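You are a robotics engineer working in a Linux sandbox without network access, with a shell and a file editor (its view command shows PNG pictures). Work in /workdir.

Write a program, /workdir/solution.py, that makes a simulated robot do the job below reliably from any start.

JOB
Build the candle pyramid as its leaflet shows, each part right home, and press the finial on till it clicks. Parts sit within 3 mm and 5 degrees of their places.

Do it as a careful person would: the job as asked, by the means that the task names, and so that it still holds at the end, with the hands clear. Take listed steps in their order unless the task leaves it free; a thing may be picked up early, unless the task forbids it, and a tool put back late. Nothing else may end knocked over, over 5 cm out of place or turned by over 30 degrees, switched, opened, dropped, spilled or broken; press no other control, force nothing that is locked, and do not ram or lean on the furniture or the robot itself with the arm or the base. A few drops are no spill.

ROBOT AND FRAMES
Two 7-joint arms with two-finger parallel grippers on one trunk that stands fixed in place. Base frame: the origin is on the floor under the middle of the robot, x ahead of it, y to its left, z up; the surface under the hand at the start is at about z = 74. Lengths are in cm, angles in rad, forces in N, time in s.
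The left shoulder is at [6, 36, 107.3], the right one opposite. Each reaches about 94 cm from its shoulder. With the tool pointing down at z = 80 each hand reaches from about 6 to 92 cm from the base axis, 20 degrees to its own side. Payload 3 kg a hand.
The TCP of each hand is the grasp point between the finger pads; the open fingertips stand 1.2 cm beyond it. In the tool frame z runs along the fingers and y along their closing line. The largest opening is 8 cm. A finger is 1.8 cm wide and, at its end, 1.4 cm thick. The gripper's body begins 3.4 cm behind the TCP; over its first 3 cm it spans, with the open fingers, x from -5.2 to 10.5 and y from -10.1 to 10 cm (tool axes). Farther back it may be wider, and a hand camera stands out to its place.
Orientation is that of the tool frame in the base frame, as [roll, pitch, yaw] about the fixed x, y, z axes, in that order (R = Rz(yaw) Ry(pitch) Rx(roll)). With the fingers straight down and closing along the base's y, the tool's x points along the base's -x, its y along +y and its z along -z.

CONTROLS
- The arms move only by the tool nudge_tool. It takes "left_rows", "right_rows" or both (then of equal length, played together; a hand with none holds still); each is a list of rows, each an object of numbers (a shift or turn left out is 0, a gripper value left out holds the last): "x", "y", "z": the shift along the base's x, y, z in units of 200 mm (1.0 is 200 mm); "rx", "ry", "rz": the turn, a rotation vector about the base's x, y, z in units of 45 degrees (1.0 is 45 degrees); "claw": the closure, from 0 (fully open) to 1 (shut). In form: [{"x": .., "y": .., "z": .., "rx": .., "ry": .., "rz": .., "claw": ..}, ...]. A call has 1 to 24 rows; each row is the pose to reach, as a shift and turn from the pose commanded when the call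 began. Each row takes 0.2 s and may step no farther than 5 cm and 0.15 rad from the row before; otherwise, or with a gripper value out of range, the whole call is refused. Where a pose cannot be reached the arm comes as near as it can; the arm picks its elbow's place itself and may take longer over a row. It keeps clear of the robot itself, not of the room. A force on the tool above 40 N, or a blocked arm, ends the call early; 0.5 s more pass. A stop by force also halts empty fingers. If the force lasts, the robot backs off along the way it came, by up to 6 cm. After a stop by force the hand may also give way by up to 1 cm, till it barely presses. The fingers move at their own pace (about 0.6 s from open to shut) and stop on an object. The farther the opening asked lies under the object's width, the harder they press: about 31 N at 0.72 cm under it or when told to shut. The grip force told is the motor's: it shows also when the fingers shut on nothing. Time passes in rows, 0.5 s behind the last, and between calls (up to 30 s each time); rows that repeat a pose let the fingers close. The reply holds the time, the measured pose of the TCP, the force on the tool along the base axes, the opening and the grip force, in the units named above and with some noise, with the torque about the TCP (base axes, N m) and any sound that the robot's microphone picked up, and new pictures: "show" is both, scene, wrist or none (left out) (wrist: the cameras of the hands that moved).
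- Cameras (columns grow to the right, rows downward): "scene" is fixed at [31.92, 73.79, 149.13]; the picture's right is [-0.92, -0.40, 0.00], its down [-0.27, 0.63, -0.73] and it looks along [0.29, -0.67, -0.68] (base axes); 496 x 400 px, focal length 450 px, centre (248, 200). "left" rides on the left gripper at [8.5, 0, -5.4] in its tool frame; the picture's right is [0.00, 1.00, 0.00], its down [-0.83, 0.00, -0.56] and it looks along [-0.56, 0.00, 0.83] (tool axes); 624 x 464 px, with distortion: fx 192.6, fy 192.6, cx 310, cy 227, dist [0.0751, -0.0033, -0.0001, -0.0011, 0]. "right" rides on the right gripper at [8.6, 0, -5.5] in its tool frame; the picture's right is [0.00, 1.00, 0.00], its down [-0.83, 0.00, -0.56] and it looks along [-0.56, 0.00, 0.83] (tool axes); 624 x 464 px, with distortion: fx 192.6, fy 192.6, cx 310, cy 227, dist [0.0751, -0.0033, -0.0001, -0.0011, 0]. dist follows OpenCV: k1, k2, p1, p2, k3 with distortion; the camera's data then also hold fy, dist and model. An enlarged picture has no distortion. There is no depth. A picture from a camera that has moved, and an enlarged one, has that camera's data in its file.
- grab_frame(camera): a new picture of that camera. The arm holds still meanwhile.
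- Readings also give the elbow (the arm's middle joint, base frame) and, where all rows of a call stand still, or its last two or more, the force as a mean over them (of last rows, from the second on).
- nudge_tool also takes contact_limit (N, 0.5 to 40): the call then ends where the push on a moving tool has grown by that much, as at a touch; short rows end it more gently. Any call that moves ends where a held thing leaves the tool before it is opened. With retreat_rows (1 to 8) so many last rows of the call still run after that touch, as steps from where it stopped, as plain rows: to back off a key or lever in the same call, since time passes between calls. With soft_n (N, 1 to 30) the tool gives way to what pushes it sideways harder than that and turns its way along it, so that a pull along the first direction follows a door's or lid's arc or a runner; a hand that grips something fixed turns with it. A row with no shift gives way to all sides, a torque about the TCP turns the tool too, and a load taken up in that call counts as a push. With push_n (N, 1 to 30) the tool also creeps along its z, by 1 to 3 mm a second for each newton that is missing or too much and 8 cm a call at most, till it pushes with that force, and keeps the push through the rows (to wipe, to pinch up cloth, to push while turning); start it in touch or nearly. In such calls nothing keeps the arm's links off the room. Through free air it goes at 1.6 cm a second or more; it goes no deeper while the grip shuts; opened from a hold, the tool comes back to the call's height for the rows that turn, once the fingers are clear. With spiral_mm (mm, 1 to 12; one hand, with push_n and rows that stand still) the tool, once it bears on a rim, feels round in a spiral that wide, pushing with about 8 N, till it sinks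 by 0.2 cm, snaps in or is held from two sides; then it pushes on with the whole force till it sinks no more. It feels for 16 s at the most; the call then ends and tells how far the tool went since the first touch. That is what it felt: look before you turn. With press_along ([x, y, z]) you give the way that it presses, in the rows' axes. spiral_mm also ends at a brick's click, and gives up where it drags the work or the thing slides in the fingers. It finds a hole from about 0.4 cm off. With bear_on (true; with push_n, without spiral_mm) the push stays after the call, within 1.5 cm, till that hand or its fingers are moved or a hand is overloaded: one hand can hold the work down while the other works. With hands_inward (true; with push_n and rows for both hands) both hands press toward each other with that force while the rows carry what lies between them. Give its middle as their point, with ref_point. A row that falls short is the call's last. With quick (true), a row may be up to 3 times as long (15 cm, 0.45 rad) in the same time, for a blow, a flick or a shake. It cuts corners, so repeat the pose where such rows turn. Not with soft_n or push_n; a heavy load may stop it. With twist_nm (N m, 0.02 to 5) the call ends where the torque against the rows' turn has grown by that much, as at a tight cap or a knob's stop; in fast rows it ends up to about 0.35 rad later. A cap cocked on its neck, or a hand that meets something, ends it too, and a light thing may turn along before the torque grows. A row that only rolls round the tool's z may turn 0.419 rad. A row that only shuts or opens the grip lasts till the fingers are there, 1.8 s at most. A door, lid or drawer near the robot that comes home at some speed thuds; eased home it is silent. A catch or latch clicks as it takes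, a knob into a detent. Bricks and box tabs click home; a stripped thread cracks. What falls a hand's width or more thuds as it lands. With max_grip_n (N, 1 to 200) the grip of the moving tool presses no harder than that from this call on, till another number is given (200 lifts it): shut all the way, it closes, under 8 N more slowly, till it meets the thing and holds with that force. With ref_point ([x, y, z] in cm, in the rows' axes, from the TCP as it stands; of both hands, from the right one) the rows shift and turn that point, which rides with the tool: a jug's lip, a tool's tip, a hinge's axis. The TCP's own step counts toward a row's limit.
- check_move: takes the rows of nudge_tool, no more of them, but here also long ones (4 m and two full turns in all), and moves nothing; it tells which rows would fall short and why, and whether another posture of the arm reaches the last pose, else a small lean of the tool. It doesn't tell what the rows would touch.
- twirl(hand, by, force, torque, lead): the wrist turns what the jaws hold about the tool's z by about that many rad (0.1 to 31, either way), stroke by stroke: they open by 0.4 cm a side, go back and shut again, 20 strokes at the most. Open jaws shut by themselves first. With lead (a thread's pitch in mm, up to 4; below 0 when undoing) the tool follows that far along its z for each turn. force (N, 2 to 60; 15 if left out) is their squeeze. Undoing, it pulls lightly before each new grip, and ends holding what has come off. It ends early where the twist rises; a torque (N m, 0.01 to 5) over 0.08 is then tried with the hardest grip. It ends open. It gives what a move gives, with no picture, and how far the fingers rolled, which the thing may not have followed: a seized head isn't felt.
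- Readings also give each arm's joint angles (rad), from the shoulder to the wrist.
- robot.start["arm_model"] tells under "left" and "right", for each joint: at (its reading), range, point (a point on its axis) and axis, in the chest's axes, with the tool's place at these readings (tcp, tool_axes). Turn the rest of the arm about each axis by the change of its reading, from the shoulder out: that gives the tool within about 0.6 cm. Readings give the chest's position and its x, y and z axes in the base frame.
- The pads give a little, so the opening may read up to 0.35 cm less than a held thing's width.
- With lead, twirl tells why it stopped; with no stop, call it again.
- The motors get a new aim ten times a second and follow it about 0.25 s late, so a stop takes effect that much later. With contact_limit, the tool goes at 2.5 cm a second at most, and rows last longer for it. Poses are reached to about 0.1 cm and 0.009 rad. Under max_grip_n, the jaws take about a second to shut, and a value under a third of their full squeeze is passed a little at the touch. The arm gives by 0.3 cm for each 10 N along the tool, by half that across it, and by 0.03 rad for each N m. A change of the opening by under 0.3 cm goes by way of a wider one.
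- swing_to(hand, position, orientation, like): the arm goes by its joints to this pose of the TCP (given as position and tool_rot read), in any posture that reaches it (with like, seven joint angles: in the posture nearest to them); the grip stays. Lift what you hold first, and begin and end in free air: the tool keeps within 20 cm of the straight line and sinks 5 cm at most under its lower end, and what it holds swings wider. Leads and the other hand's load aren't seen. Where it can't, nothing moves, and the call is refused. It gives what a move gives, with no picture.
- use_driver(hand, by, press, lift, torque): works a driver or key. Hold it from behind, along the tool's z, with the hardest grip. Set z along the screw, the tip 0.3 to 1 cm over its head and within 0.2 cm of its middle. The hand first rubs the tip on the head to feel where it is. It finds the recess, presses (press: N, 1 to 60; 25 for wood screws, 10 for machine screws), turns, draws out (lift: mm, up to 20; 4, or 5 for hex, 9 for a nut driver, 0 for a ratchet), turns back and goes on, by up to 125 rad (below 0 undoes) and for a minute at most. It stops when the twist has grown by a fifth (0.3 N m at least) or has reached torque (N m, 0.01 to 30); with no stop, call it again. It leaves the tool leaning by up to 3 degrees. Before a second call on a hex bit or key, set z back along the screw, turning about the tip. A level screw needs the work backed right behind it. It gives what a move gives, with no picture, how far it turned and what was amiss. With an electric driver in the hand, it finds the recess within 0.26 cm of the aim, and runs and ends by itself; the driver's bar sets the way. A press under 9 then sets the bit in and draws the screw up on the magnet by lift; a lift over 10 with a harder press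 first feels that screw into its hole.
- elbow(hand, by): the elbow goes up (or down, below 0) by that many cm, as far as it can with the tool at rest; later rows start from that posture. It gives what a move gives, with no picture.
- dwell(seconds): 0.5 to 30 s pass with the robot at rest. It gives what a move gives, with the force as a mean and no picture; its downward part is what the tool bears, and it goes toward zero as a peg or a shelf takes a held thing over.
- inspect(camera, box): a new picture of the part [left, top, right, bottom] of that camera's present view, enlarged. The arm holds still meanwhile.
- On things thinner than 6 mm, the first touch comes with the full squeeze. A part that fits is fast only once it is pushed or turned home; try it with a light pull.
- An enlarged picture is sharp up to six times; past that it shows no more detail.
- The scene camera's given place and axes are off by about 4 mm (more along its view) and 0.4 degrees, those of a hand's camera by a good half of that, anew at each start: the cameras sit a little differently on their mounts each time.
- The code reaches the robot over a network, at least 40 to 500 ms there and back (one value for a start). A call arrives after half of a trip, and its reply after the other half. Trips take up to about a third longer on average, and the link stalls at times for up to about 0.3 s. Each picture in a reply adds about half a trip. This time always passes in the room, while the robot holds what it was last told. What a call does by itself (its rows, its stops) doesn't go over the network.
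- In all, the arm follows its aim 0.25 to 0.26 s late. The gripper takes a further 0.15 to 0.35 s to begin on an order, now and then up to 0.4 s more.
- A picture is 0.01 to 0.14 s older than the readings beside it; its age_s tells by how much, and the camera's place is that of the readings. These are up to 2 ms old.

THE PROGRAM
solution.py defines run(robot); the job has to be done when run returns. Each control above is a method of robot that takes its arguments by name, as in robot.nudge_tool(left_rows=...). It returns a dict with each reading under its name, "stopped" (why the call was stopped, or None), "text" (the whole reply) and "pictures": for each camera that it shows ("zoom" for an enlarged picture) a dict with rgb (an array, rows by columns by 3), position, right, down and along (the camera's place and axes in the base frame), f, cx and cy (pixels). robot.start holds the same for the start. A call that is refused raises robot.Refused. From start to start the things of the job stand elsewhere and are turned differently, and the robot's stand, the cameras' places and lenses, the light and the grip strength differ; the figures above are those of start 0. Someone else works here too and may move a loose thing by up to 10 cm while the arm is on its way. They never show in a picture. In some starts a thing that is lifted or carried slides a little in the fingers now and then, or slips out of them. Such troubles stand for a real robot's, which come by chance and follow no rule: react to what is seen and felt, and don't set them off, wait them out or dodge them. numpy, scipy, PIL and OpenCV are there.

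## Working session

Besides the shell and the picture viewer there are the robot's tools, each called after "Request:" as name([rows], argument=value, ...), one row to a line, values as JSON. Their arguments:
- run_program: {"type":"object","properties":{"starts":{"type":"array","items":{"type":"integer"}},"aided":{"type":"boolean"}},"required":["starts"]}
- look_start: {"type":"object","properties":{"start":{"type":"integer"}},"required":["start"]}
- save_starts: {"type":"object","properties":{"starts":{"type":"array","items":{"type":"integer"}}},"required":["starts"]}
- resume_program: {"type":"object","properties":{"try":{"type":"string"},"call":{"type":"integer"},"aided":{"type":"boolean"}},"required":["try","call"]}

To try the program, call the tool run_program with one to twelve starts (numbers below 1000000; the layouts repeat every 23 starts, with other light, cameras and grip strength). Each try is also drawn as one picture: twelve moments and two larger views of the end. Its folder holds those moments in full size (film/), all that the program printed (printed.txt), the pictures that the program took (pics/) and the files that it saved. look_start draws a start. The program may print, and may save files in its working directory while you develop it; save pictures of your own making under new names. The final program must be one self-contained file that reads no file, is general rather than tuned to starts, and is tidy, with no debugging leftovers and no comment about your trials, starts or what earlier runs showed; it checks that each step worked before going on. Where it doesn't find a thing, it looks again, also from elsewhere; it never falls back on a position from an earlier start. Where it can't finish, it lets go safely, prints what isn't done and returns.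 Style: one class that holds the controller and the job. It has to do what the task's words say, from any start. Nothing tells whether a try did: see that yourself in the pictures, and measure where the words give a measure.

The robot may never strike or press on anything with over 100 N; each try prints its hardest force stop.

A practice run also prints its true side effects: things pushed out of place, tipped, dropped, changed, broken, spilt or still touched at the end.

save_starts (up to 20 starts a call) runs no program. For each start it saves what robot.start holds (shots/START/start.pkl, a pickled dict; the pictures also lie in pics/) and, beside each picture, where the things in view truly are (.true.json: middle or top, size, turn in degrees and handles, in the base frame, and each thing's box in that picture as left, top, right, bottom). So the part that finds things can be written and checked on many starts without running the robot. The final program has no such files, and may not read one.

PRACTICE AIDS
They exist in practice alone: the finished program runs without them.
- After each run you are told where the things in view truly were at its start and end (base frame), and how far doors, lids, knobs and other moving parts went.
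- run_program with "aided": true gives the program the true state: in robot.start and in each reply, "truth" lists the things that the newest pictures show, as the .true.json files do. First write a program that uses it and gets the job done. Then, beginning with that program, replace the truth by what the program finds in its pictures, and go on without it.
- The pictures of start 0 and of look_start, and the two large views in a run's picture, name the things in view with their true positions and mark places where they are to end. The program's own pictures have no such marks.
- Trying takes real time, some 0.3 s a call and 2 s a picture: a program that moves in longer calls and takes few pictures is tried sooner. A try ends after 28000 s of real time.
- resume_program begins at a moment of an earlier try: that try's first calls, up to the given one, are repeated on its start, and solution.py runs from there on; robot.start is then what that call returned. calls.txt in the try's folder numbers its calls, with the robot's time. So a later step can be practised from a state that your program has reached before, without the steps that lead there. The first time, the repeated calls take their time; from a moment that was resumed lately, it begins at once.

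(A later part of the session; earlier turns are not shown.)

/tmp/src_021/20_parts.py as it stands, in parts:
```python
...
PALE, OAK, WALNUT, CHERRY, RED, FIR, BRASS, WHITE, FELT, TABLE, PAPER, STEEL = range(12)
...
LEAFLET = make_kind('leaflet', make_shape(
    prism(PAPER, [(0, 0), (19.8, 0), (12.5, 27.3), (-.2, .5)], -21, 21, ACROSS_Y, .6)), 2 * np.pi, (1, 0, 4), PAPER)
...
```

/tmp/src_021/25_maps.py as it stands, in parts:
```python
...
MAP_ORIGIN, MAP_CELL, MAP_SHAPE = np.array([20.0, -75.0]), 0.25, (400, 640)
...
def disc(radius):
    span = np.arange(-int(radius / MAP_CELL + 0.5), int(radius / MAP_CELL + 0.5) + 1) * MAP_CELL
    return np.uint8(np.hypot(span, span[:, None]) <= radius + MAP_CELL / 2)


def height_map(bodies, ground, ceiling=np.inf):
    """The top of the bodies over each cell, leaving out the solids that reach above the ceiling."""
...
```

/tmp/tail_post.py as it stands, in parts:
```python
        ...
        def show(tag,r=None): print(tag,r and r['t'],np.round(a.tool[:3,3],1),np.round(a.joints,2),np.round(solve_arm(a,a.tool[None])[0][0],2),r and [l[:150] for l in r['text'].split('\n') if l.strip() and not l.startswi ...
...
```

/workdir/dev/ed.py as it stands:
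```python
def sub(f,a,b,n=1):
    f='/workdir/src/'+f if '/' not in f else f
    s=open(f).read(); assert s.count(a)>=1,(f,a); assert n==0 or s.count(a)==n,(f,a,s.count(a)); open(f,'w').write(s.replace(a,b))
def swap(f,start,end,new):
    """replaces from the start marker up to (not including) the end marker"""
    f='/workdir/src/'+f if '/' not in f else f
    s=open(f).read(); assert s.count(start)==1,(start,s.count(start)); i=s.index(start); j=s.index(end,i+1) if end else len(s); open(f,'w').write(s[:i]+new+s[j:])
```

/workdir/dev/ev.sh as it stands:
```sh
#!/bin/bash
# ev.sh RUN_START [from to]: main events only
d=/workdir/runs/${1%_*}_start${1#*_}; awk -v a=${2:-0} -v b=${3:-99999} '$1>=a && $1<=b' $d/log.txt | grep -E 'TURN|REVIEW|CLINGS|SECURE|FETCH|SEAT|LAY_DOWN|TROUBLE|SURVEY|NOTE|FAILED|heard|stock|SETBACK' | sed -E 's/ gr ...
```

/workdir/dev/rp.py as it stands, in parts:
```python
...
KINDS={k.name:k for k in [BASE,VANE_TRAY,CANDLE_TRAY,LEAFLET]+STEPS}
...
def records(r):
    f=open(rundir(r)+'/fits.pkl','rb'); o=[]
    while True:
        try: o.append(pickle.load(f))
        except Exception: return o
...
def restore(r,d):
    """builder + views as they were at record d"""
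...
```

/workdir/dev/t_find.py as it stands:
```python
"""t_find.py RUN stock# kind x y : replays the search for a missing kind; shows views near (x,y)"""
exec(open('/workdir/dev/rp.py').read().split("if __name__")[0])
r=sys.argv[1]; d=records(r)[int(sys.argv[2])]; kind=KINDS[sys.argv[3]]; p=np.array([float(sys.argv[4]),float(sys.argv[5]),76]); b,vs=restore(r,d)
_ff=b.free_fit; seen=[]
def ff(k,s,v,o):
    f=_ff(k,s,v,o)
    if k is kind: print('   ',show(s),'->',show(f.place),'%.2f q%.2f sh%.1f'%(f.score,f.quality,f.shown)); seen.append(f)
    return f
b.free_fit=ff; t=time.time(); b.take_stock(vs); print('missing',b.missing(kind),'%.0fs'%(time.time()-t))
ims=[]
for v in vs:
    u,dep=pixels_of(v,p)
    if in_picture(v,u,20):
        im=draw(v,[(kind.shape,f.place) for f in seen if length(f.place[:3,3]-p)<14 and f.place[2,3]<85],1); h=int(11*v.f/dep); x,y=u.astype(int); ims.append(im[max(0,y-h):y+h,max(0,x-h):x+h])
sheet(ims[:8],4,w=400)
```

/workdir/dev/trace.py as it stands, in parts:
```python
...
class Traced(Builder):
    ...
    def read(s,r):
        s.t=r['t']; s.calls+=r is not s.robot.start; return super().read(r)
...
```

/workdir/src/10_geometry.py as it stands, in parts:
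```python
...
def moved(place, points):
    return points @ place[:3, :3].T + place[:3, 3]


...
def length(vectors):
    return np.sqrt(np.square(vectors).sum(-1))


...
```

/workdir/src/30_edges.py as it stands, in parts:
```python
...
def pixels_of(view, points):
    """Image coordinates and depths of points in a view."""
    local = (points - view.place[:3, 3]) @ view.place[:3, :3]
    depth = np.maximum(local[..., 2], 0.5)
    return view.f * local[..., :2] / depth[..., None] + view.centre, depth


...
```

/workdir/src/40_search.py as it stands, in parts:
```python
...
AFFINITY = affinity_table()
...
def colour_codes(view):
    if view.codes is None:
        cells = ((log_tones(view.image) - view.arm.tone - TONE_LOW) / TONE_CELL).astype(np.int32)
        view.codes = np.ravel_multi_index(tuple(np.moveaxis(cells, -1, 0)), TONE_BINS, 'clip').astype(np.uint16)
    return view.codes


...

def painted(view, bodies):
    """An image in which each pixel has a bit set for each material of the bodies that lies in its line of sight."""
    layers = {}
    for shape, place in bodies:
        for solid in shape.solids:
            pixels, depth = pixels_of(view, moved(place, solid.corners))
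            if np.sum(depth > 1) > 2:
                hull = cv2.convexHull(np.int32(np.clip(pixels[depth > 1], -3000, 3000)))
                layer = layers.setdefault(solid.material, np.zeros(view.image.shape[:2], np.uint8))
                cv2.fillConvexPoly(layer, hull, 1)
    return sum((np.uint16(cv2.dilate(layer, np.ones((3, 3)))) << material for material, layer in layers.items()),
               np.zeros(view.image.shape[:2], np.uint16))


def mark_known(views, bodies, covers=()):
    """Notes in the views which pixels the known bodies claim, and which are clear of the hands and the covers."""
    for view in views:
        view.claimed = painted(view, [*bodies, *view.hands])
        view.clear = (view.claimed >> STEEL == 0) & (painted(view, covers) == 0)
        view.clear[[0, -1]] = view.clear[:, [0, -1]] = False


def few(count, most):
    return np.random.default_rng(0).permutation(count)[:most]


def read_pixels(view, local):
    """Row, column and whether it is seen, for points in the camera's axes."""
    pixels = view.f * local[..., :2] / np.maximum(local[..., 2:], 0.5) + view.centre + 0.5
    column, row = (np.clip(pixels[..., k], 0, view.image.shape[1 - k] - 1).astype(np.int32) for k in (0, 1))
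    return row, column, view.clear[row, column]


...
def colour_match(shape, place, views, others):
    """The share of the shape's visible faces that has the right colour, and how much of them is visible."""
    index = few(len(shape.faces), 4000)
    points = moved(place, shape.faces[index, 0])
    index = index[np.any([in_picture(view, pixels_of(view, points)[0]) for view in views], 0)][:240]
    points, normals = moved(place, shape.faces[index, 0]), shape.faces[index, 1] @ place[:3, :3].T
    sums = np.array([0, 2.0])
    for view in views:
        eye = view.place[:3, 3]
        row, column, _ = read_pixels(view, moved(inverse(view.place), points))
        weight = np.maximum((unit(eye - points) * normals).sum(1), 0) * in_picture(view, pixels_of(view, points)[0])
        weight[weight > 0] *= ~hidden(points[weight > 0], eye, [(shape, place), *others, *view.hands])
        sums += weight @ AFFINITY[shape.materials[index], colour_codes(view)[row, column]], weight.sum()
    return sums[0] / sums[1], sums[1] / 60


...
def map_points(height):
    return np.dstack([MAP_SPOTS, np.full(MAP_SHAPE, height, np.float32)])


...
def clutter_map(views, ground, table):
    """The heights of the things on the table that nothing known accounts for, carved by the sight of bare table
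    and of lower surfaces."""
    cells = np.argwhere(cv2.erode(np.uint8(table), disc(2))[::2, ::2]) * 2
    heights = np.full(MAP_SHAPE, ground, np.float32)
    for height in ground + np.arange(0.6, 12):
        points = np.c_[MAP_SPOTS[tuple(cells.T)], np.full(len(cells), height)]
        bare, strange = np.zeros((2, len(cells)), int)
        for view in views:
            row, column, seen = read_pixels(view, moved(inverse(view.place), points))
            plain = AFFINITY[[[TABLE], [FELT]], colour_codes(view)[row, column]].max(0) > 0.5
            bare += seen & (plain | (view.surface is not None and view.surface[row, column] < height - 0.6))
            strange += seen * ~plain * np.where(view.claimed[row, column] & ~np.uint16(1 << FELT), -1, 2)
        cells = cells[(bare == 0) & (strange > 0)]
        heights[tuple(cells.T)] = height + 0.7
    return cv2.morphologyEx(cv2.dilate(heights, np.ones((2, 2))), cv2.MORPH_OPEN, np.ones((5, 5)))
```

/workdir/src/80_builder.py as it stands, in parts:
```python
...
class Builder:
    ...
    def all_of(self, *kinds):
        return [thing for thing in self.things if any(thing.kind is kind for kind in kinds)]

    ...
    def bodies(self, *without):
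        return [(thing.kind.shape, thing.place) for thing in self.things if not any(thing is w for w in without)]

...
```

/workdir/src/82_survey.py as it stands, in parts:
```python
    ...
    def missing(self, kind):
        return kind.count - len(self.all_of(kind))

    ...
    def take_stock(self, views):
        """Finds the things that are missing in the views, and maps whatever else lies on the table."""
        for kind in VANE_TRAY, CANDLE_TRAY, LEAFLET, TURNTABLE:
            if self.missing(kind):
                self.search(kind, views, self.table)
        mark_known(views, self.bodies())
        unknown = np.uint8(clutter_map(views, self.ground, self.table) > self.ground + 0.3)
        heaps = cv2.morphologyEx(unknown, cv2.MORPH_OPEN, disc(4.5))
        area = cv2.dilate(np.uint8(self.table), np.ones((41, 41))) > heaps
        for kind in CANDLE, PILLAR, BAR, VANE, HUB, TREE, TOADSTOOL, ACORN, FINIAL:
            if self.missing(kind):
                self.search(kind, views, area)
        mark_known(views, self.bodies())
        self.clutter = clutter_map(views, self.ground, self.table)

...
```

```bash
cd /workdir && cat src/10_geometry.py | head -150; cat src/30_edges.py
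```

```text
# ---------------------------------------------------------------- poses and solids (cm, rad)
UP = np.array([0.0, 0.0, 1.0])


def pose(position=(0, 0, 0), turn=(0, 0, 0)):
    """4x4 pose from a position and a rotation vector."""
    result = np.eye(4)
    result[:3, :3] = cv2.Rodrigues(np.array(turn, float))[0]
    result[:3, 3] = position
    return result


def spin(angle):
    return pose(turn=(0, 0, angle))


def moved(place, points):
    return points @ place[:3, :3].T + place[:3, 3]


def turn_of(place):
    return Rotation.from_matrix(place[..., :3, :3]).as_rotvec()


def shifted(place, shift=(0, 0, 0), turn=(0, 0, 0)):
    """The pose shifted, and turned about its own origin, along the outer axes."""
    result = pose(turn=turn) @ place
    result[:3, 3] = place[:3, 3] + shift
    return result


def raised(place, height):
    return shifted(place, height * UP)


def length(vectors):
    return np.sqrt(np.square(vectors).sum(-1))


def unit(vectors):
    vectors = np.asarray(vectors, float)
    return vectors / np.maximum(length(vectors), 1e-9)[..., None]


def angle_between(a, b):
    return np.arccos(np.clip((unit(a) * unit(b)).sum(-1), -1, 1))


def turn_between(a, b):
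    """The angles by which two poses, or two stacks of poses, are turned against each other."""
    return np.arccos(np.clip(((a[..., :3, :3] * b[..., :3, :3]).sum((-2, -1)) - 1) / 2, -1, 1))


def wrapped(angle, period=2 * np.pi):
    return (angle + period / 2) % period - period / 2


def heading(place):
    return np.arctan2(place[1, 0], place[0, 0])


def levelled(place, direction=UP):
    """The pose turned by the least amount that lays its z axis along the direction."""
    axis = place[:3, 2]
    return shifted(place, turn=unit(np.cross(axis, direction)) * angle_between(axis, direction))


def polar(radius, angles, height=0.0):
    return np.stack(np.broadcast_arrays(radius * np.cos(angles), radius * np.sin(angles), height), -1)


def circle(radius, corners=24):
    return polar(radius, np.arange(corners) * 2 * np.pi / corners)[:, :2]


def rectangle(x0, x1, y0, y1):
    return [(x0, y0), (x1, y0), (x1, y1), (x0, y1)]


def fractions(span, step):
    count = max(1, int(span / step + 0.537))
    return (np.arange(count) + 0.5) / count


def distance_table(outline):
    """Signed distance to a polygon on a grid, as (table, origin, cell)."""
    cell = max(0.04, np.ptp(outline, axis=0).max() / 160)
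    origin = outline.min(0) - 1.5
    shape = ((outline.max(0) + 1.5 - origin) / cell).astype(int) + 1
    grid = origin + cell * np.moveaxis(np.indices(shape), 0, -1)
    nearest, inside = np.full(shape, np.inf), np.zeros(shape, bool)
    for a, b in zip(outline, np.roll(outline, -1, 0)):
        side, offset = b - a, grid - a
        along = np.clip(offset @ side / max(side @ side, 1e-12), 0, 1)
        nearest = np.minimum(nearest, length(offset - along[..., None] * side))
        left = side[0] * offset[..., 1] - side[1] * offset[..., 0] > 0
        inside ^= ((a[1] <= grid[..., 1]) != (b[1] <= grid[..., 1])) & (left == (side[1] > 0))
    return np.where(inside, -nearest, nearest).astype(np.float32), origin, cell


def make_solid(edges, faces, outline, low, high, lathed, material, place, hollow):
    """edges: rows of point, tangent, two face normals and crease (1 convex, -1 concave, 0 smooth)."""
    def stacked(groups):
        return np.concatenate([np.stack(np.broadcast_arrays(*group), -2).reshape(-1, len(group), 3)
                               for group in groups]) @ place[:3, :3].T

    crease = np.concatenate([np.full(np.prod(np.broadcast(*e[:4]).shape) // 3, e[4]) for e in edges])
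    edges, faces = stacked([e[:4] for e in edges]), stacked(faces)
    edges[:, 0] += place[:3, 3]
    faces[:, 0] += place[:3, 3]
    return Record(edges=edges, crease=crease, faces=faces, outline=outline, table=None, low=np.array(low),
                  high=np.array(high), lathed=lathed, material=material, local=inverse(place), hollow=hollow,
                  corners=edges[ConvexHull(edges[:, 0]).vertices, 0])


def crease_of(side, following):
    if angle_between(side, following) < 0.45:
        return 0
    return 1 if side[0] * following[1] - side[1] * following[0] > 0 else -1


def lathe(material, profile, place=np.eye(4), step=0.2):
    """Solid of revolution about z; the profile runs in (radius, height) from the underside to the top."""
    profile = np.array(profile, float)
    sides = unit(np.diff(profile, axis=0))
    edges, faces = [], []
    for i, (a, b) in enumerate(zip(profile, profile[1:])):
        out, rise = sides[i][1], -sides[i][0]
        if i > 0 and a[0] > 0.05:
            ring = 2 * np.pi * fractions(max(6.3 * a[0], 20 * step), step)
            edges.append((polar(a[0], ring, a[1]), polar(1, ring + np.pi / 2), polar(out, ring, rise),
                          polar(sides[i - 1][1], ring, -sides[i - 1][0]), crease_of(sides[i - 1], sides[i])))
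        if abs(out) > 0.1:
            ring, half = 2 * np.pi * fractions(48, 1), np.pi / 48
            line = a + fractions(length(b - a), step)[:, None] * (b - a)
            edges.append((polar(line[:, :1], ring, line[:, 1:]), polar(sides[i][0], ring, sides[i][1]),
                          polar(out, ring - half, rise), polar(out, ring + half, rise), 0))
        for radius, height in a + fractions(length(b - a), 1.6 * step)[:, None] * (b - a):
            ring = 2 * np.pi * fractions(6.3 * radius, 1.6 * step)
            faces.append((polar(radius, ring, height), polar(out, ring, rise)))
    radius, heights = profile[:, 0].max(), profile[:, 1]
    outline = np.vstack([profile, profile[::-1] * [-1, 1]])
    return make_solid(edges, faces, outline, (-radius, -radius, heights.min()), (radius, radius, heights.max()),
                      True, material, place, False)


def prism(material, outline, bottom, top, place=np.eye(4), step=0.2, hollow=False):
    """A counter-clockwise outline drawn out along z; a hollow one only adds the rims of a hole."""
    outline = np.array(outline, float)
    corners = np.c_[outline, np.zeros(len(outline))]
# ---------------------------------------------------------------- fitting a shape to pictures
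def pixels_of(view, points):
    """Image coordinates and depths of points in a view."""
    local = (points - view.place[:3, 3]) @ view.place[:3, :3]
    depth = np.maximum(local[..., 2], 0.5)
    return view.f * local[..., :2] / depth[..., None] + view.centre, depth


def in_picture(view, pixels, border=2):
    return np.all((pixels >= border) & (pixels <= np.array(view.image.shape[1::-1]) - 1 - border), -1)


def sampled(image, pixels):
    flat = pixels.reshape(-1, pixels.shape[-2], 2).astype(np.float32)
    values = cv2.remap(image, flat, None, cv2.INTER_LINEAR, borderMode=cv2.BORDER_REPLICATE)
    return values.reshape(pixels.shape[:-1] + image.shape[2:])


def edge_matches(view, shape, place, index, reach):
    """The strongest picture edges within reach (cm) across each of the shape's edge samples."""
    points = moved(place, shape.edges[index, 0])
    pixels, depth = pixels_of(view, points)
    along = pixels_of(view, points + 0.01 * shape.edges[index, 1] @ place[:3, :3].T)[0] - pixels
    good = in_picture(view, pixels, 4) & (length(along) * depth / view.f > 0.0025)
    if good.sum() < 6:
        return None
    points, pixels, along, cell = points[good], pixels[good], unit(along[good]), depth[good] / view.f
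    across = along[:, ::-1] * [-1, 1]
    stride = max(1.0, reach / np.median(cell) / 24)
    count = int(reach / np.median(cell) / stride) + 4
    offsets = np.arange(-count, count + 1) * stride
    line = pixels[:, None] + offsets[:, None] * across[:, None]
    tones = np.mean([sampled(view.image, line + k * 1.5 * along[:, None]) for k in (-1, 0, 1)], 0)
    slope = length(tones[:, 2:] - tones[:, :-2])
    before, peak, after = slope[:, :-2], slope[:, 1:-1], slope[:, 2:]
    strength = peak / (tones[:, 2:-2].mean(-1) + 40) * ((peak > before) & (peak >= after))
    found = offsets[2:-2] + stride * 0.5 * (before - after) / np.minimum(before + after - 2 * peak, -1e-6)
    best = np.argsort(-strength, 1)[:, :5]
    strength, found = np.take_along_axis(strength, best, 1), np.take_along_axis(found, best, 1)
    normals = np.c_[across, -((pixels - view.centre) * across).sum(1) / view.f] @ view.place[:3, :3].T
    return Record(points=points, normals=normals, offsets=found * cell[:, None], cell=cell,
                  weights=strength ** 2 / (strength ** 2 + 0.09 ** 2))


def nearest_edges(matches, expected, spread):
    """Soft choice of each sample's edge around the expected offset, as (offset, weight)."""
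    spread = np.maximum(spread, 0.7 * matches.cell)
    likely = matches.weights * np.exp(-0.5 * ((matches.offsets - expected[:, None]) / spread[:, None]) ** 2)
    sharp = likely ** 2
    offset = (sharp * matches.offsets).sum(1) / np.maximum(sharp.sum(1), 1e-12)
    return offset, likely.max(1) ** 2 / (likely.max(1) + 0.1) / (spread / 0.02) ** 2


def joined(records):
    return Record(**{key: np.concatenate([vars(r)[key] for r in records]) for key in vars(records[0])})


def pose_rates(matches, origin):
    """How each sample moves across its edge when the shape shifts, or turns about the origin."""
    return np.c_[matches.normals, np.cross(matches.points - origin, matches.normals)]


def solve_matches(matches, rates, stiffness, drift, reach):
    """The step that best lays the samples on their edges within reach, held back by a prior."""
    step = np.zeros(rates.shape[1])
    for spread in np.geomspace(reach / 2, max(reach / 6, 0.015), 6):
        offset, weight = nearest_edges(matches, rates @ step, spread)
        weighted = rates.T * weight / 0.06 ** 2
        step = np.linalg.solve(weighted @ rates + stiffness, weighted @ offset - stiffness @ drift)
    return step


def stiffness_of(spreads, about):
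    """The prior of a pose that may shift along and turn about the axes of another by the spreads."""
    basis = np.kron(np.eye(2), about[:3, :3])
    return basis @ np.diag(1 / np.square(spreads)) @ basis.T


def fit_shape(shape, start, views, others, reach, spreads, about=None):
    """Refines a pose on the views' edges. spreads: how far it may shift along and turn about the axes of a
    pose, by default those of the base frame through its middle."""
    first = middle = pose(moved(start, shape.middle)) if about is None else about
    stiffness, centring = stiffness_of(spreads, first), inverse(start) @ first
    place, fine = start, False
    for attempt in itertools.count():
        if attempt == 0 or fine:
            shown = [outline_points(shape, place, v.place[:3, 3], [*others, *v.hands]) for v in views]
        found = [edge_matches(v, shape, place, index, reach) for v, index in zip(views, shown)]
        if not any(found):
            return Record(place=start, quality=0.0)
        matches = joined([m for m in found if m])
        rates = pose_rates(matches, middle[:3, 3])
        drift = np.r_[middle[:3, 3] - first[:3, 3], turn_of(middle @ inverse(first))]
        step = solve_matches(matches, rates, stiffness, drift, reach)
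        middle = shifted(middle, step[:3], step[3:])
        place = middle @ inverse(centring)
        if fine:
            break
        fine, reach = reach < 0.2, reach / 1.8
    misses = (matches.offsets - (rates @ step)[:, None]) / np.maximum(0.035, 0.9 * matches.cell[:, None])
    return Record(place=place, quality=(matches.weights * np.exp(-0.5 * misses ** 2)).max(1).mean())


def register(view, anchor, bodies, others):
    """Shifts a view till it agrees with the anchor view on where the bodies are, each given with its shape, its
    place, and the spreads and the pose about which it may move; moves the bodies to suit."""
    stiffness = block_diag(*[stiffness_of(body.spreads, body.about) for body in bodies], np.eye(3) / 0.15 ** 2)
    total = np.zeros(len(stiffness))
    for reach in .5, .3, .2, .12:
        found, rates = [], []
        for (k, body), seen in itertools.product(enumerate(bodies), (anchor, view)):
            covers = [*others, *seen.hands, *[(b.shape, b.place) for b in bodies if b is not body]]
            index = outline_points(body.shape, body.place, seen.place[:3, 3], covers)
            matches = edge_matches(seen, body.shape, body.place, index, reach)
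            if matches:
                own = np.kron(np.eye(len(bodies))[k], pose_rates(matches, body.about[:3, 3]))
                rates.append(np.c_[own, -matches.normals * (seen is view)])
                found.append(matches)
        if not found:
            return
        step = solve_matches(joined(found), np.vstack(rates), stiffness, total, reach)
        total, view.place = total + step, shifted(view.place, step[-3:])
        for body, motion in zip(bodies, step[:-3].reshape(-1, 2, 3)):
            body.place = shifted(body.about, *motion) @ inverse(body.about) @ body.place


def calibrate(arms, views, base):
    """Finds from the base's edges how the cameras sit on the hands and how the arms lie to each other; updates
    the arms and the views, and returns the base's pose."""
    stiffness = np.diag(1 / np.square([2, 2, .2, .003, .003, .1, *[.25, .25, .5, .005, .005, .005] * 2, .06, .06, .06]))
    total = np.r_[np.zeros(6), np.ravel([(a.correction[:3, 3], turn_of(a.correction)) for a in arms]), arms[1].shift]
    for reach in 1, .7, .5, .3, .2, .12, .1:
        found, rates = [], []
        for view in views:
            eye, k = view.place[:3, 3], view.arm is arms[1]
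            matches = edge_matches(view, BASE.shape, base, outline_points(BASE.shape, base, eye, view.hands), reach)
            if matches:
                camera = -pose_rates(matches, eye) @ np.kron(np.eye(2), view.place[:3, :3])
                own = pose_rates(matches, base[:3, 3])
                rates.append(np.c_[own, camera * (1 - k), camera * k, -matches.normals * k])
                found.append(matches)
        step = solve_matches(joined(found), np.vstack(rates), stiffness, total, reach)
        total, base = total + step, shifted(base, step[:3], step[3:6])
        arms[0].correction, arms[1].correction = (pose(*values) for values in total[6:18].reshape(2, 2, 3))
        arms[1].shift = total[18:]
        for view in views:
            view.place = shifted(view.given @ view.arm.correction, view.arm.shift)
    for arm in arms:
        own = [view for view in views if view.arm is arm]
        rates = np.vstack([np.c_[view.reading[:3, :3], np.eye(3)] for view in own] + [0.1 * np.eye(6)[3:]])
        offsets = np.ravel([view.given[:3, 3] - view.reading[:3, 3] for view in own] + [np.zeros(3)])
        arm.bias = np.linalg.lstsq(rates, offsets, rcond=None)[0][3:]
    return base
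```

```bash
cd /workdir && export OMP_NUM_THREADS=1 && cat > dev/t_find2.py <<'EOF'
"""t_find2.py RUN stock# : top-down mosaic with the table outline and the clutter map"""
exec(open('/workdir/dev/rp.py').read().split("if __name__")[0])
r=sys.argv[1]; d=records(r)[int(sys.argv[2])]; b,vs=restore(r,d)
mark_known(vs,b.bodies())
pts=map_points(b.ground+1); acc=np.zeros((*MAP_SHAPE,3)); n=np.zeros(MAP_SHAPE)
for v in vs[:8]:
    row,col,seen=read_pixels(v,moved(np.float32(inverse(v.place)),pts)); acc+=v.image[row,col]*seen[...,None]; n+=seen
im=np.uint8(acc/np.maximum(n,1)[...,None])[...,::-1].copy()
cs,_=cv2.findContours(np.uint8(b.table),cv2.RETR_EXTERNAL,cv2.CHAIN_APPROX_NONE); cv2.drawContours(im,cs,-1,(0,0,255),1)
cl=clutter_map(vs,b.ground,b.table)
cs,_=cv2.findContours(np.uint8(cl>b.ground+.3),cv2.RETR_EXTERNAL,cv2.CHAIN_APPROX_NONE); cv2.drawContours(im,cs,-1,(0,255,255),1)
cv2.imwrite('/tmp/a.png',cv2.resize(im[::-1,::-1],None,fx=1.8,fy=1.8)); print(len(vs))
EOF
python dev/t_find2.py 026_128 258 && cp /tmp/a.png /tmp/b.png; python dev/t_find2.py 026_123 186
```

```text
12
12
```

View /tmp/b.png

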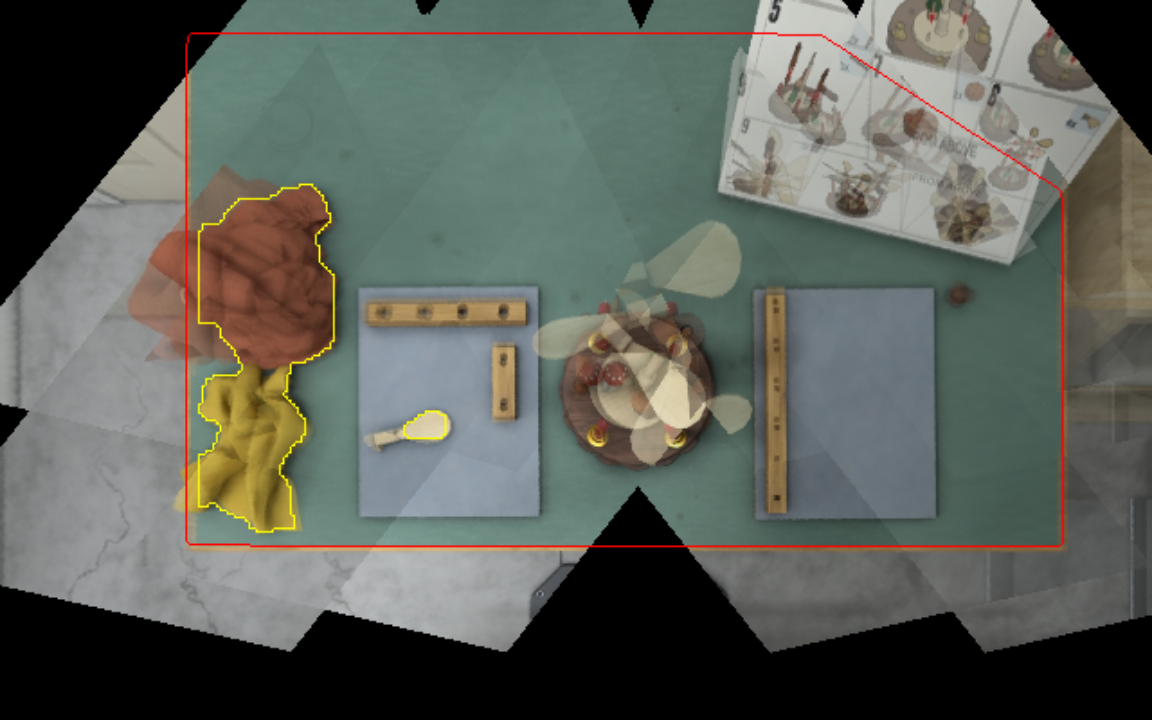

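View /tmp/a123.png

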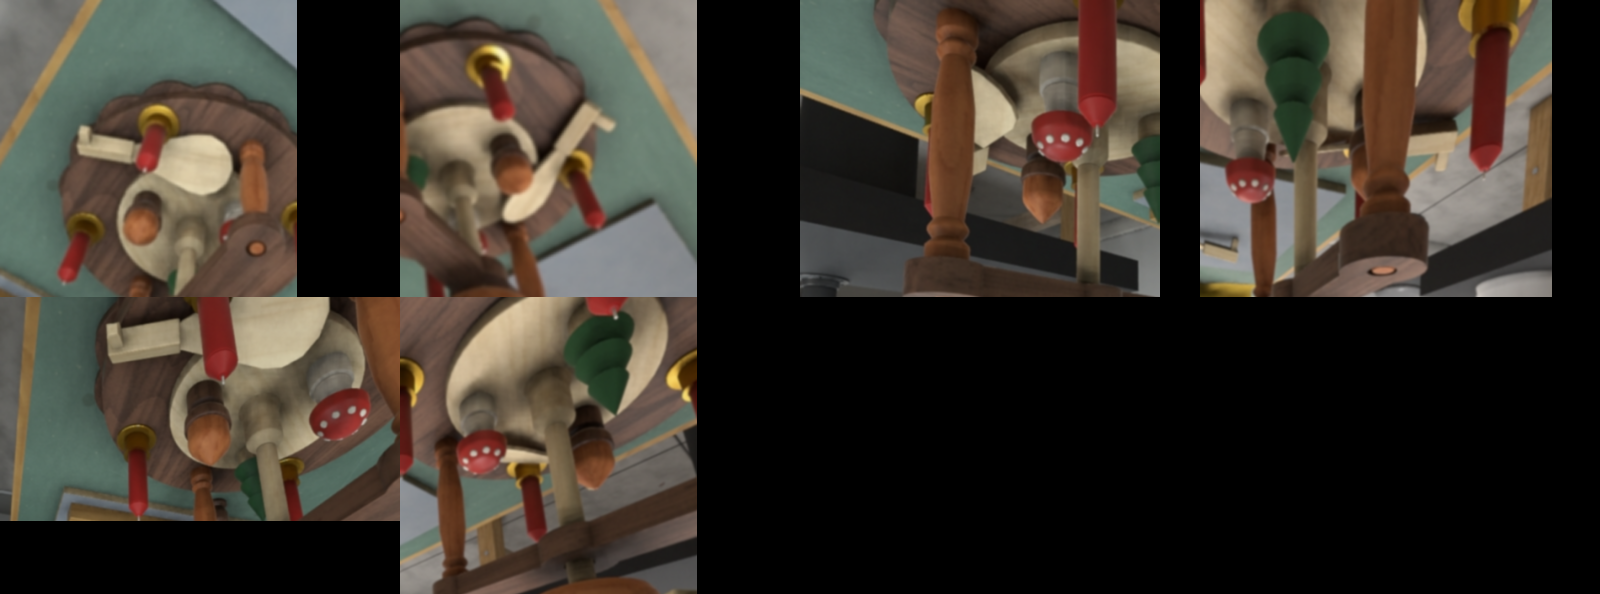

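```bash
cd /workdir && export OMP_NUM_THREADS=1 && mkdir -p bak && cp -r src bak/src_026 && python - <<'EOF'
exec(open('/workdir/dev/ed.py').read())
swap('40_search.py','def painted(','def few(','''def silhouettes(view, bodies):
    """The outline in the view, the material and the greatest depth of each solid of the bodies, farthest first."""
    found = []
    for shape, place in bodies:
        for solid in shape.solids:
            pixels, depth = pixels_of(view, moved(place, solid.corners))
            if np.sum(depth > 1) > 2:
                hull = cv2.convexHull(np.int32(np.clip(pixels[depth > 1], -3000, 3000)))
                found.append(Record(hull=hull, material=solid.material, depth=depth.max()))
    return sorted(found, key=lambda outline: -outline.depth)


def painted(view, outlines):
    """An image in which each pixel has a bit set for each material of the outlines that cover it."""
    layers = {}
    for outline in outlines:
        cv2.fillConvexPoly(layers.setdefault(outline.material, np.zeros(view.image.shape[:2], np.uint8)), outline.hull, 1)
    return sum((np.uint16(cv2.dilate(layer, np.ones((3, 3)))) << material for material, layer in layers.items()),
               np.zeros(view.image.shape[:2], np.uint16))


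def mark_known(views, bodies, covers=()):
    """Notes in the views which pixels the known bodies claim, which are clear of the hands and the covers, and
    how deep each pixel sees."""
    for view in views:
        outlines = silhouettes(view, [*bodies, *view.hands])
        view.claimed = painted(view, outlines)
        view.clear = (view.claimed >> STEEL == 0) & (painted(view, silhouettes(view, covers)) == 0)
        view.clear[[0, -1]] = view.clear[:, [0, -1]] = False
        view.depths = np.full(view.clear.shape, np.inf, np.float32)
        for outline in outlines:
            cv2.fillConvexPoly(view.depths, outline.hull, outline.depth)
        view.depths[~view.clear] = -np.inf


''')
sub('40_search.py','return row, column, view.clear[row, column]','return row, column, local[..., 2] < view.depths[row, column]')
sub('40_search.py','''            row, column, seen = read_pixels(view, moved(inverse(view.place), points))
            plain = AFFINITY[[[TABLE], [FELT]], colour_codes(view)[row, column]].max(0) > 0.5
''','''            row, column, _ = read_pixels(view, moved(inverse(view.place), points))
            seen = view.clear[row, column]
            plain = AFFINITY[[[TABLE], [FELT]], colour_codes(view)[row, column]].max(0) > 0.5
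''')
sub('82_survey.py','area = cv2.dilate(np.uint8(self.table), np.ones((41, 41))) > heaps','area = self.table > heaps')
EOF
cat dev/ed.py dev/load.py | head -60; python dev/t_find.py 026_128 258 vane 61 26 | tail -5;  python dev/t_find.py 026_123 186 vane 52 9 | tail -5
```

```text
def sub(f,a,b,n=1):
    f='/workdir/src/'+f if '/' not in f else f
    s=open(f).read(); assert s.count(a)>=1,(f,a); assert n==0 or s.count(a)==n,(f,a,s.count(a)); open(f,'w').write(s.replace(a,b))
def swap(f,start,end,new):
    """replaces from the start marker up to (not including) the end marker"""
    f='/workdir/src/'+f if '/' not in f else f
    s=open(f).read(); assert s.count(start)==1,(start,s.count(start)); i=s.index(start); j=s.index(end,i+1) if end else len(s); open(f,'w').write(s[:i]+new+s[j:])
import glob,pickle,time,sys,os
_src=''.join(open(_f).read() for _f in sorted(glob.glob('/workdir/src/*.py'))); _f='/tmp/all_%d.py'%(hash(_src)%1); open(_f,'w').write(_src); exec(compile(_src,_f,'exec'))
np.set_printoptions(suppress=True,precision=2,linewidth=170)
def P(x,y,z,yaw=0,roll=0,pitch=0):
    T=np.eye(4);T[:3,3]=x,y,z;T[:3,:3]=Rotation.from_euler('xyz',np.radians([roll,pitch,yaw])).as_matrix();return T
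def show(T): return '(%.2f %.2f %.2f | %.1f %.1f %.1f)'%(*T[:3,3],*np.degrees(Rotation.from_matrix(T[:3,:3]).as_euler('xyz')))
def draw(v,bodies,s=1,others=(),colour=(255,255,0),im=None):
    if im is None: im=np.ascontiguousarray(cv2.resize(v.image[:,:,::-1],None,fx=s,fy=s,interpolation=cv2.INTER_CUBIC))
    for shape,place in bodies:
        i=outline_points(shape,place,v.place[:3,3],[*others,*v.hands],700); u,_=pixels_of(v,moved(place,shape.edges[i,0]))
        for a in (u+.5)*s-.5:
            if abs(a).max()<5000: cv2.circle(im,(int(a[0]*16),int(a[1]*16)),11,colour,-1,cv2.LINE_AA,4)
    return im
def sheet(ims,cols,f='/tmp/a.png',w=468):
    o=[]
    for im in ims:
        h=int(w*464/624); s=min(w/im.shape[1],h/im.shape[0]); im=cv2.resize(im,None,fx=s,fy=s,interpolation=cv2.INTER_AREA if s<1 else cv2.INTER_CUBIC); c=np.zeros((h,w,3),np.uint8); c[:im.shape[0],:im.shape[1]]=im[:h,:w]; o.append(c)
    while len(o)%cols:o.append(o[0]*0)
    cv2.imwrite(f,np.vstack([np.hstack(o[i:i+cols]) for i in range(0,len(o),cols)]))
    (58.07 32.08 76.07 | -44.7 6.7 -74.2) -> (58.12 32.25 76.05 | -37.2 7.8 -74.0) 0.74 q0.77 sh4.5
    (58.78 32.32 77.07 | 150.6 9.1 -74.8) -> (58.82 32.32 76.95 | 143.8 7.7 -74.1) 0.63 q0.68 sh4.2
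    (87.77 -65.63 74.90 | -90.7 -7.0 158.5) -> (87.65 -65.56 74.79 | -91.2 -7.9 156.5) 0.16 q0.17 sh2.1
    (93.64 -16.34 75.73 | 26.1 2.8 -95.3) -> (93.80 -16.36 75.45 | 25.9 0.1 -97.4) 0.23 q0.43 sh2.0
missing 0 6s
    (47.99 7.37 77.16 | 117.8 -3.1 29.2) -> (47.94 7.46 77.34 | 122.3 -1.8 28.4) 0.65 q0.70 sh4.0
    (48.54 6.51 76.97 | -81.9 -5.6 32.3) -> (48.53 6.53 76.67 | -73.3 -6.6 31.2) 0.34 q0.39 sh4.1
    (87.42 -10.99 76.32 | -69.4 7.7 -96.4) -> (87.26 -10.82 76.59 | -69.5 8.4 -97.6) 0.22 q0.31 sh2.6
    (99.00 -24.61 74.72 | -82.5 -6.3 -113.0) -> (99.00 -24.61 74.72 | -82.5 -6.3 -113.0) 0.00 q0.00 sh0.0
missing 0 6s
```

```bash
cd /workdir && export OMP_NUM_THREADS=1 && python - <<'EOF'
exec(open('/workdir/dev/ed.py').read())
sub('82_survey.py','''        heaps = cv2.morphologyEx(unknown, cv2.MORPH_OPEN, disc(4.5))
        area = self.table > heaps
''','''        heaps = cv2.morphologyEx(unknown, cv2.MORPH_OPEN, disc(4.5)) > 0
        printed = height_map([(LEAFLET.shape, leaflet.place) for leaflet in self.all_of(LEAFLET)], 0) > 0
        area = self.table & ~heaps & ~printed
''')
sub('40_search.py','''        cv2.fillConvexPoly(layers.setdefault(outline.material, np.zeros(view.image.shape[:2], np.uint8)), outline.hull, 1)
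''','''        layer = layers.setdefault(outline.material, np.zeros(view.image.shape[:2], np.uint8))
        cv2.fillConvexPoly(layer, outline.hull, 1)
''')
EOF
cat > dev/t_stock.py <<'EOF'
"""t_stock.py RUN... : replays every stock taking in which something was missing"""
exec(open('/workdir/dev/rp.py').read().split("if __name__")[0])
for r in sys.argv[1:]:
  for path in sorted(glob.glob('/workdir/runs/%s_start*'%r)):
    R=records(path)
    for n,d in enumerate(R):
        if d['what']!='stock': continue
        b,vs=restore(path,d); before=[k.name for k in KINDS.values() if b.missing(k)]
        if not before: continue
        old=len(b.things); t=time.time(); b.take_stock(vs)
        ref=R[n+1]['things'] if n+1<len(R) else []
        odd=[(x.kind.name,show(x.place)) for x in b.things[old:] if not any(k==x.kind.name and length(moved(p-x.place,x.kind.mark))<.6 for k,p,s in ref)]
        print(os.path.basename(path),n,len(before),'missing',[k.name for k in KINDS.values() if b.missing(k)],'was',len(ref),'now',len(b.things),odd,'%.0fs'%(time.time()-t),flush=True)
EOF
ls runs | tail -42 | tr '\n' ' '; timeout 560 python dev/t_stock.py 026
```

```text
021_start47 021_start52 021_start54 021_start55 021_start56 021_start60 021_start61 021_start62 021_start64 021_start65 022_start65 023_start65 024_start69 024_start71 024_start72 024_start73 024_start74 024_start76 024_start80 024_start81 024_start86 024_start89 025_start102 025_start103 025_start104 025_start110 025_start112 025_start113 025_start114 025_start94 025_start98 025_start99 026_start116 026_start121 026_start123 026_start124 026_start126 026_start128 026_start129 026_start130 026_start131 026_start134 026_start116 0 13 missing ['vane tray'] was 22 now 22 [('vane', '(51.37 -7.35 75.61 | -0.1 -4.2 -88.1)')] 20s
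026_start116 23 1 missing [] was 23 now 23 [] 2s
026_start121 0 13 missing [] was 22 now 23 [('vane', '(60.65 -15.58 76.95 | 145.2 8.0 66.0)')] 21s
026_start121 23 1 missing [] was 22 now 23 [('vane', '(61.30 -16.07 76.10 | -36.2 7.8 66.3)')] 9s
026_start121 46 1 missing [] was 23 now 23 [] 9s
026_start123 0 13 missing ['acorn'] was 23 now 22 [] 17s
026_start123 186 1 missing [] was 22 now 23 [('vane', '(47.94 7.46 77.34 | 122.2 -1.7 28.4)')] 9s
026_start123 261 1 missing [] was 22 now 23 [('vane', '(47.99 7.43 77.38 | 122.6 -1.7 29.0)')] 7s
026_start123 284 1 missing [] was 22 now 23 [('vane', '(47.98 7.44 77.33 | 123.0 -2.0 29.0)')] 8s
026_start123 307 1 missing [] was 0 now 23 [('vane', '(47.99 7.46 77.33 | 121.1 -1.8 29.0)')] 10s
026_start124 0 13 missing [] was 23 now 23 [] 19s
026_start126 0 13 missing [] was 23 now 23 [] 19s
026_start128 0 13 missing [] was 23 now 23 [] 19s
026_start128 258 1 missing [] was 22 now 23 [('vane', '(58.12 32.25 76.05 | -37.2 7.8 -74.0)')] 7s
026_start128 281 1 missing [] was 23 now 23 [] 11s
026_start129 0 13 missing [] was 23 now 23 [] 21s
026_start130 0 13 missing [] was 23 now 23 [] 17s
026_start131 0 13 missing [] was 23 now 23 [] 19s
026_start134 0 13 missing [] was 23 now 23 [] 18s
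```

```bash
cd /workdir && export OMP_NUM_THREADS=1 && grep -m1 " acorn None" runs/026_start123/log.txt; python dev/t_find.py 026_123 0 acorn 60 0; dev/ev.sh 026_126 1150 1750 | cut -c1-190 | head -70
```

```text
  69.0 c36      acorn None (43.15 30.52 73.96 | 5.6 0.6 7.5)
    (89.36 50.17 74.31 | 0.9 -16.5 5.7) -> (89.43 50.17 74.35 | 1.4 -19.4 6.0) 0.28 q0.33 sh0.8
    (88.96 68.43 74.91 | -30.0 50.0 173.9) -> (88.72 68.83 74.87 | -29.8 47.8 -178.6) 0.21 q0.24 sh0.9
    (73.28 49.57 74.19 | 0.4 -10.1 12.5) -> (73.18 49.56 74.14 | 1.0 -8.9 12.5) 0.20 q0.25 sh2.2
    (88.45 49.87 75.29 | 142.0 88.1 163.8) -> (88.50 49.89 75.25 | 97.5 88.8 119.3) 0.20 q0.36 sh1.1
missing 1 18s
1159.3 SEAT vane right cost 4.0 seat 1  goal (65.71 -5.54 92.20 | 0.7 0.3 -90.2)
1179.9   NOTE vane 1 off [0. 0. 0.] 0.0 deg
1179.9 FETCH vane right cost 4.8 seat 4  goal (65.64 -1.61 92.26 | 0.4 -1.5 89.3)
1197.3 LAY_DOWN vane right cost 17.6 seat None  goal (55.10 23.40 76.38 | -77.0 8.0 0.0)
1218.2   CLINGS vane
1224.1 FETCH vane left cost 5.6 seat 2  goal (67.34 -4.63 92.17 | 1.1 1.1 -30.7)
1246.4 SEAT vane left cost 4.0 seat 2  goal (67.34 -4.63 92.17 | 1.1 1.1 -30.7)
1270.0   NOTE vane 2 off [0. 0. 0.] 0.0 deg
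1270.0 FETCH vane right cost 4.2 seat 4  goal (65.69 -1.53 92.35 | 1.2 -1.5 89.5)
1288.6 SEAT vane right cost 4.0 seat 5  goal (63.95 -2.51 92.36 | -0.7 -1.8 149.5)
1321.9   NOTE vane 5 off [0. 0. 0.] 0.0 deg
1321.9 FETCH vane right cost 27.8 seat None  goal (61.23 -35.04 84.56 | 4.0 71.6 135.0)
1355.4 FETCH vane right cost 33.5 seat None  goal (61.29 -32.52 84.56 | 4.0 71.6 -135.0)
1393.8 LAY_DOWN vane right cost 31.5 seat None  goal (61.66 -35.37 84.60 | 40.0 71.6 180.0)
1415.9   CLINGS vane
1418.8   CLINGS vane
1421.7   CLINGS vane
1427.2    heard: thud
1427.2   fit#218 vane loose FAILED ['0.00/0.02', '0.05/0.21', '0.01/0.20'] sh 0.2 d [0. 0. 0.] [0. 0. 0.] (61.78 -35.00 84.56 | 0.
1427.2 TROUBLE ('the vane is not where it was expected')
1427.2 SETBACK ('the vane is not where it was expected') 
1430.0 SURVEY
1472.3 REVIEW
1472.3 stock#242 missing []
1472.3 FETCH vane right cost 29.7 seat None  goal (61.23 -35.04 84.55 | 4.0 71.6 135.0)
1515.6 LAY_DOWN vane right cost 24.6 seat None  goal (60.00 -35.53 84.55 | -0.0 71.6 90.0)
1544.1    heard: thud
1544.1 FETCH vane right cost 2.4 seat 4  goal (65.58 -1.52 92.13 | -0.0 -0.0 89.2)
1553.3 FETCH vane right cost 31.5 seat None  goal (61.23 -35.04 84.55 | 4.0 71.6 135.0)
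1592.1 LAY_DOWN vane right cost 31.4 seat None  goal (60.37 -35.41 84.59 | -40.0 71.6 90.0)
1618.5 FETCH vane right cost 5.2 seat 4  goal (65.58 -1.52 92.13 | -0.0 -0.0 89.2)
1627.2 FETCH vane right cost 6.7 seat 4  goal (65.58 -1.52 92.13 | -0.0 -0.0 89.2)
1641.0 SEAT vane right cost 1.2 seat 4  goal (65.58 -1.52 92.13 | -0.0 -0.0 89.2)
1669.2   NOTE vane 4 off [0. 0. 0.] 0.0 deg
1669.2 FETCH finial right cost 3.7 seat 0  goal (65.58 -3.64 92.26 | -0.8 -0.4 151.8)
1690.4 SEAT finial right cost 1.3 seat 0  goal (65.58 -3.64 92.26 | -0.7 -0.6 136.8)
1712.1    heard: snap TOUCH 13 
1716.4   NOTE finial 0 off [-0.09  0.05 -0.01] 1.2 deg
1729.7 REVIEW
```

```bash
cd /workdir && export OMP_NUM_THREADS=1 && python dev/t_find2.py 026_123 0; grep -n "fit#" runs/026_start126/log.txt | awk -F'[ :]+' '$2>1195 && $2<1545 || $3>1195 && $3<1545' | grep "vane loose" | cut -c1-200 | head -20
```

```text
8
595:1224.1 c625   fit#194 vane loose OK ['0.73/0.76'] sh 1.1 d [ 0.4  -0.35 -0.16] [ 0.2 -0.7  0.7] (55.46 23.26 75.89 | -36.8 7.3 0.8)
601:1236.6 c629   fit#195 vane loose OK ['0.71/0.73'] sh 1.1 d [ 0.05 -0.1   0.  ] [ 0.9  0.  -0.1] (55.51 23.16 75.90 | -35.9 7.3 0.8)
602:1239.6 c632   fit#196 vane loose OK ['0.68/0.71'] sh 0.9 d [-0.   -0.01  0.03] [-0.4  0.2 -0. ] (55.50 23.15 75.93 | -36.3 7.5 0.7)
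626:1270.0 c656   fit#203 vane loose OK ['0.67/0.69'] sh 2.3 d [ 0.   -0.02  0.06] [2.3 2.9 0.3] (67.40 -4.56 92.29 | 1.2 5.5 -30.1)
630:1278.0 c658   fit#204 vane loose OK ['0.73/0.75'] sh 1.1 d [ 0.02  0.05 -0.13] [-2.6  1.1 -0. ] (56.62 -50.16 75.01 | -35.3 7.3 -46.4)
631:1281.4 c661   fit#205 vane loose OK ['0.72/0.75'] sh 0.8 d [ 0.02 -0.02  0.06] [-0.3  0.9 -0.1] (56.64 -50.18 75.08 | -36.2 7.7 -46.7)
657:1321.9 c687   fit#212 vane loose OK ['0.69/0.71'] sh 2.1 d [-0.11  0.12  0.08] [-1.6 -5.1 -0.3] (63.85 -2.52 92.38 | -2.5 3.2 149.0)
661:1355.4 c689   fit#213 vane loose OK ['0.34/0.37', '0.62/0.69', '0.19/0.21'] sh 0.9 d [-0.14  0.56 -0.39] [-20.4  -7.3  -0.4] (67.95 -49.40 75.96 | 143.0 7.7 17.9)
664:1384.0 c691   fit#214 vane loose OK ['0.63/0.69'] sh 1.1 d [-0.06  0.05 -0.06] [ 0.3 -0.3  0. ] (67.89 -49.36 75.89 | 143.2 7.3 18.0)
665:1387.3 c694   fit#215 vane loose OK ['0.59/0.66'] sh 0.9 d [0.02 0.01 0.05] [-0.5  0.   0.1] (67.91 -49.35 75.94 | 142.7 7.5 18.0)
685:1427.2 c715   fit#218 vane loose FAILED ['0.00/0.02', '0.05/0.21', '0.01/0.20'] sh 0.2 d [0. 0. 0.] [0. 0. 0.] (61.78 -35.00 84.56 | 0.0 71.6 180.0)
730:1472.3 c741   fit#240 vane loose OK ['0.02/0.07', '0.75/0.77', '0.73/0.76', '0.10/0.18', '0.09/0.18'] sh 2.8 d [ 5.9  -4.96 -8.12] [-126.1   37.8 -106.2] (67.68 -39.96 76.44 | 155.1 5.1 164.1)
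760:1505.7 c743   fit#243 vane loose OK ['0.71/0.74'] sh 1.0 d [ 0.   -0.06 -0.21] [1.  0.6 0.3] (67.68 -40.01 76.23 | 154.3 4.2 164.4)
761:1509.0 c746   fit#244 vane loose OK ['0.62/0.66'] sh 0.7 d [0.02 0.02 0.12] [ 0.1 -0.4 -0.1] (67.71 -40.00 76.35 | 154.1 4.6 164.2)
773:1544.1 c761   fit#247 vane loose OK ['0.00/0.09', '0.50/0.64', '0.23/0.36', '0.31/0.48', '0.07/0.20'] sh 0.3 d [ 0.52 -5.29 -8.33] [64.9 10.9 31.1] (60.52 -40.82 76.22 | -7.2 6.9 119.6)
```

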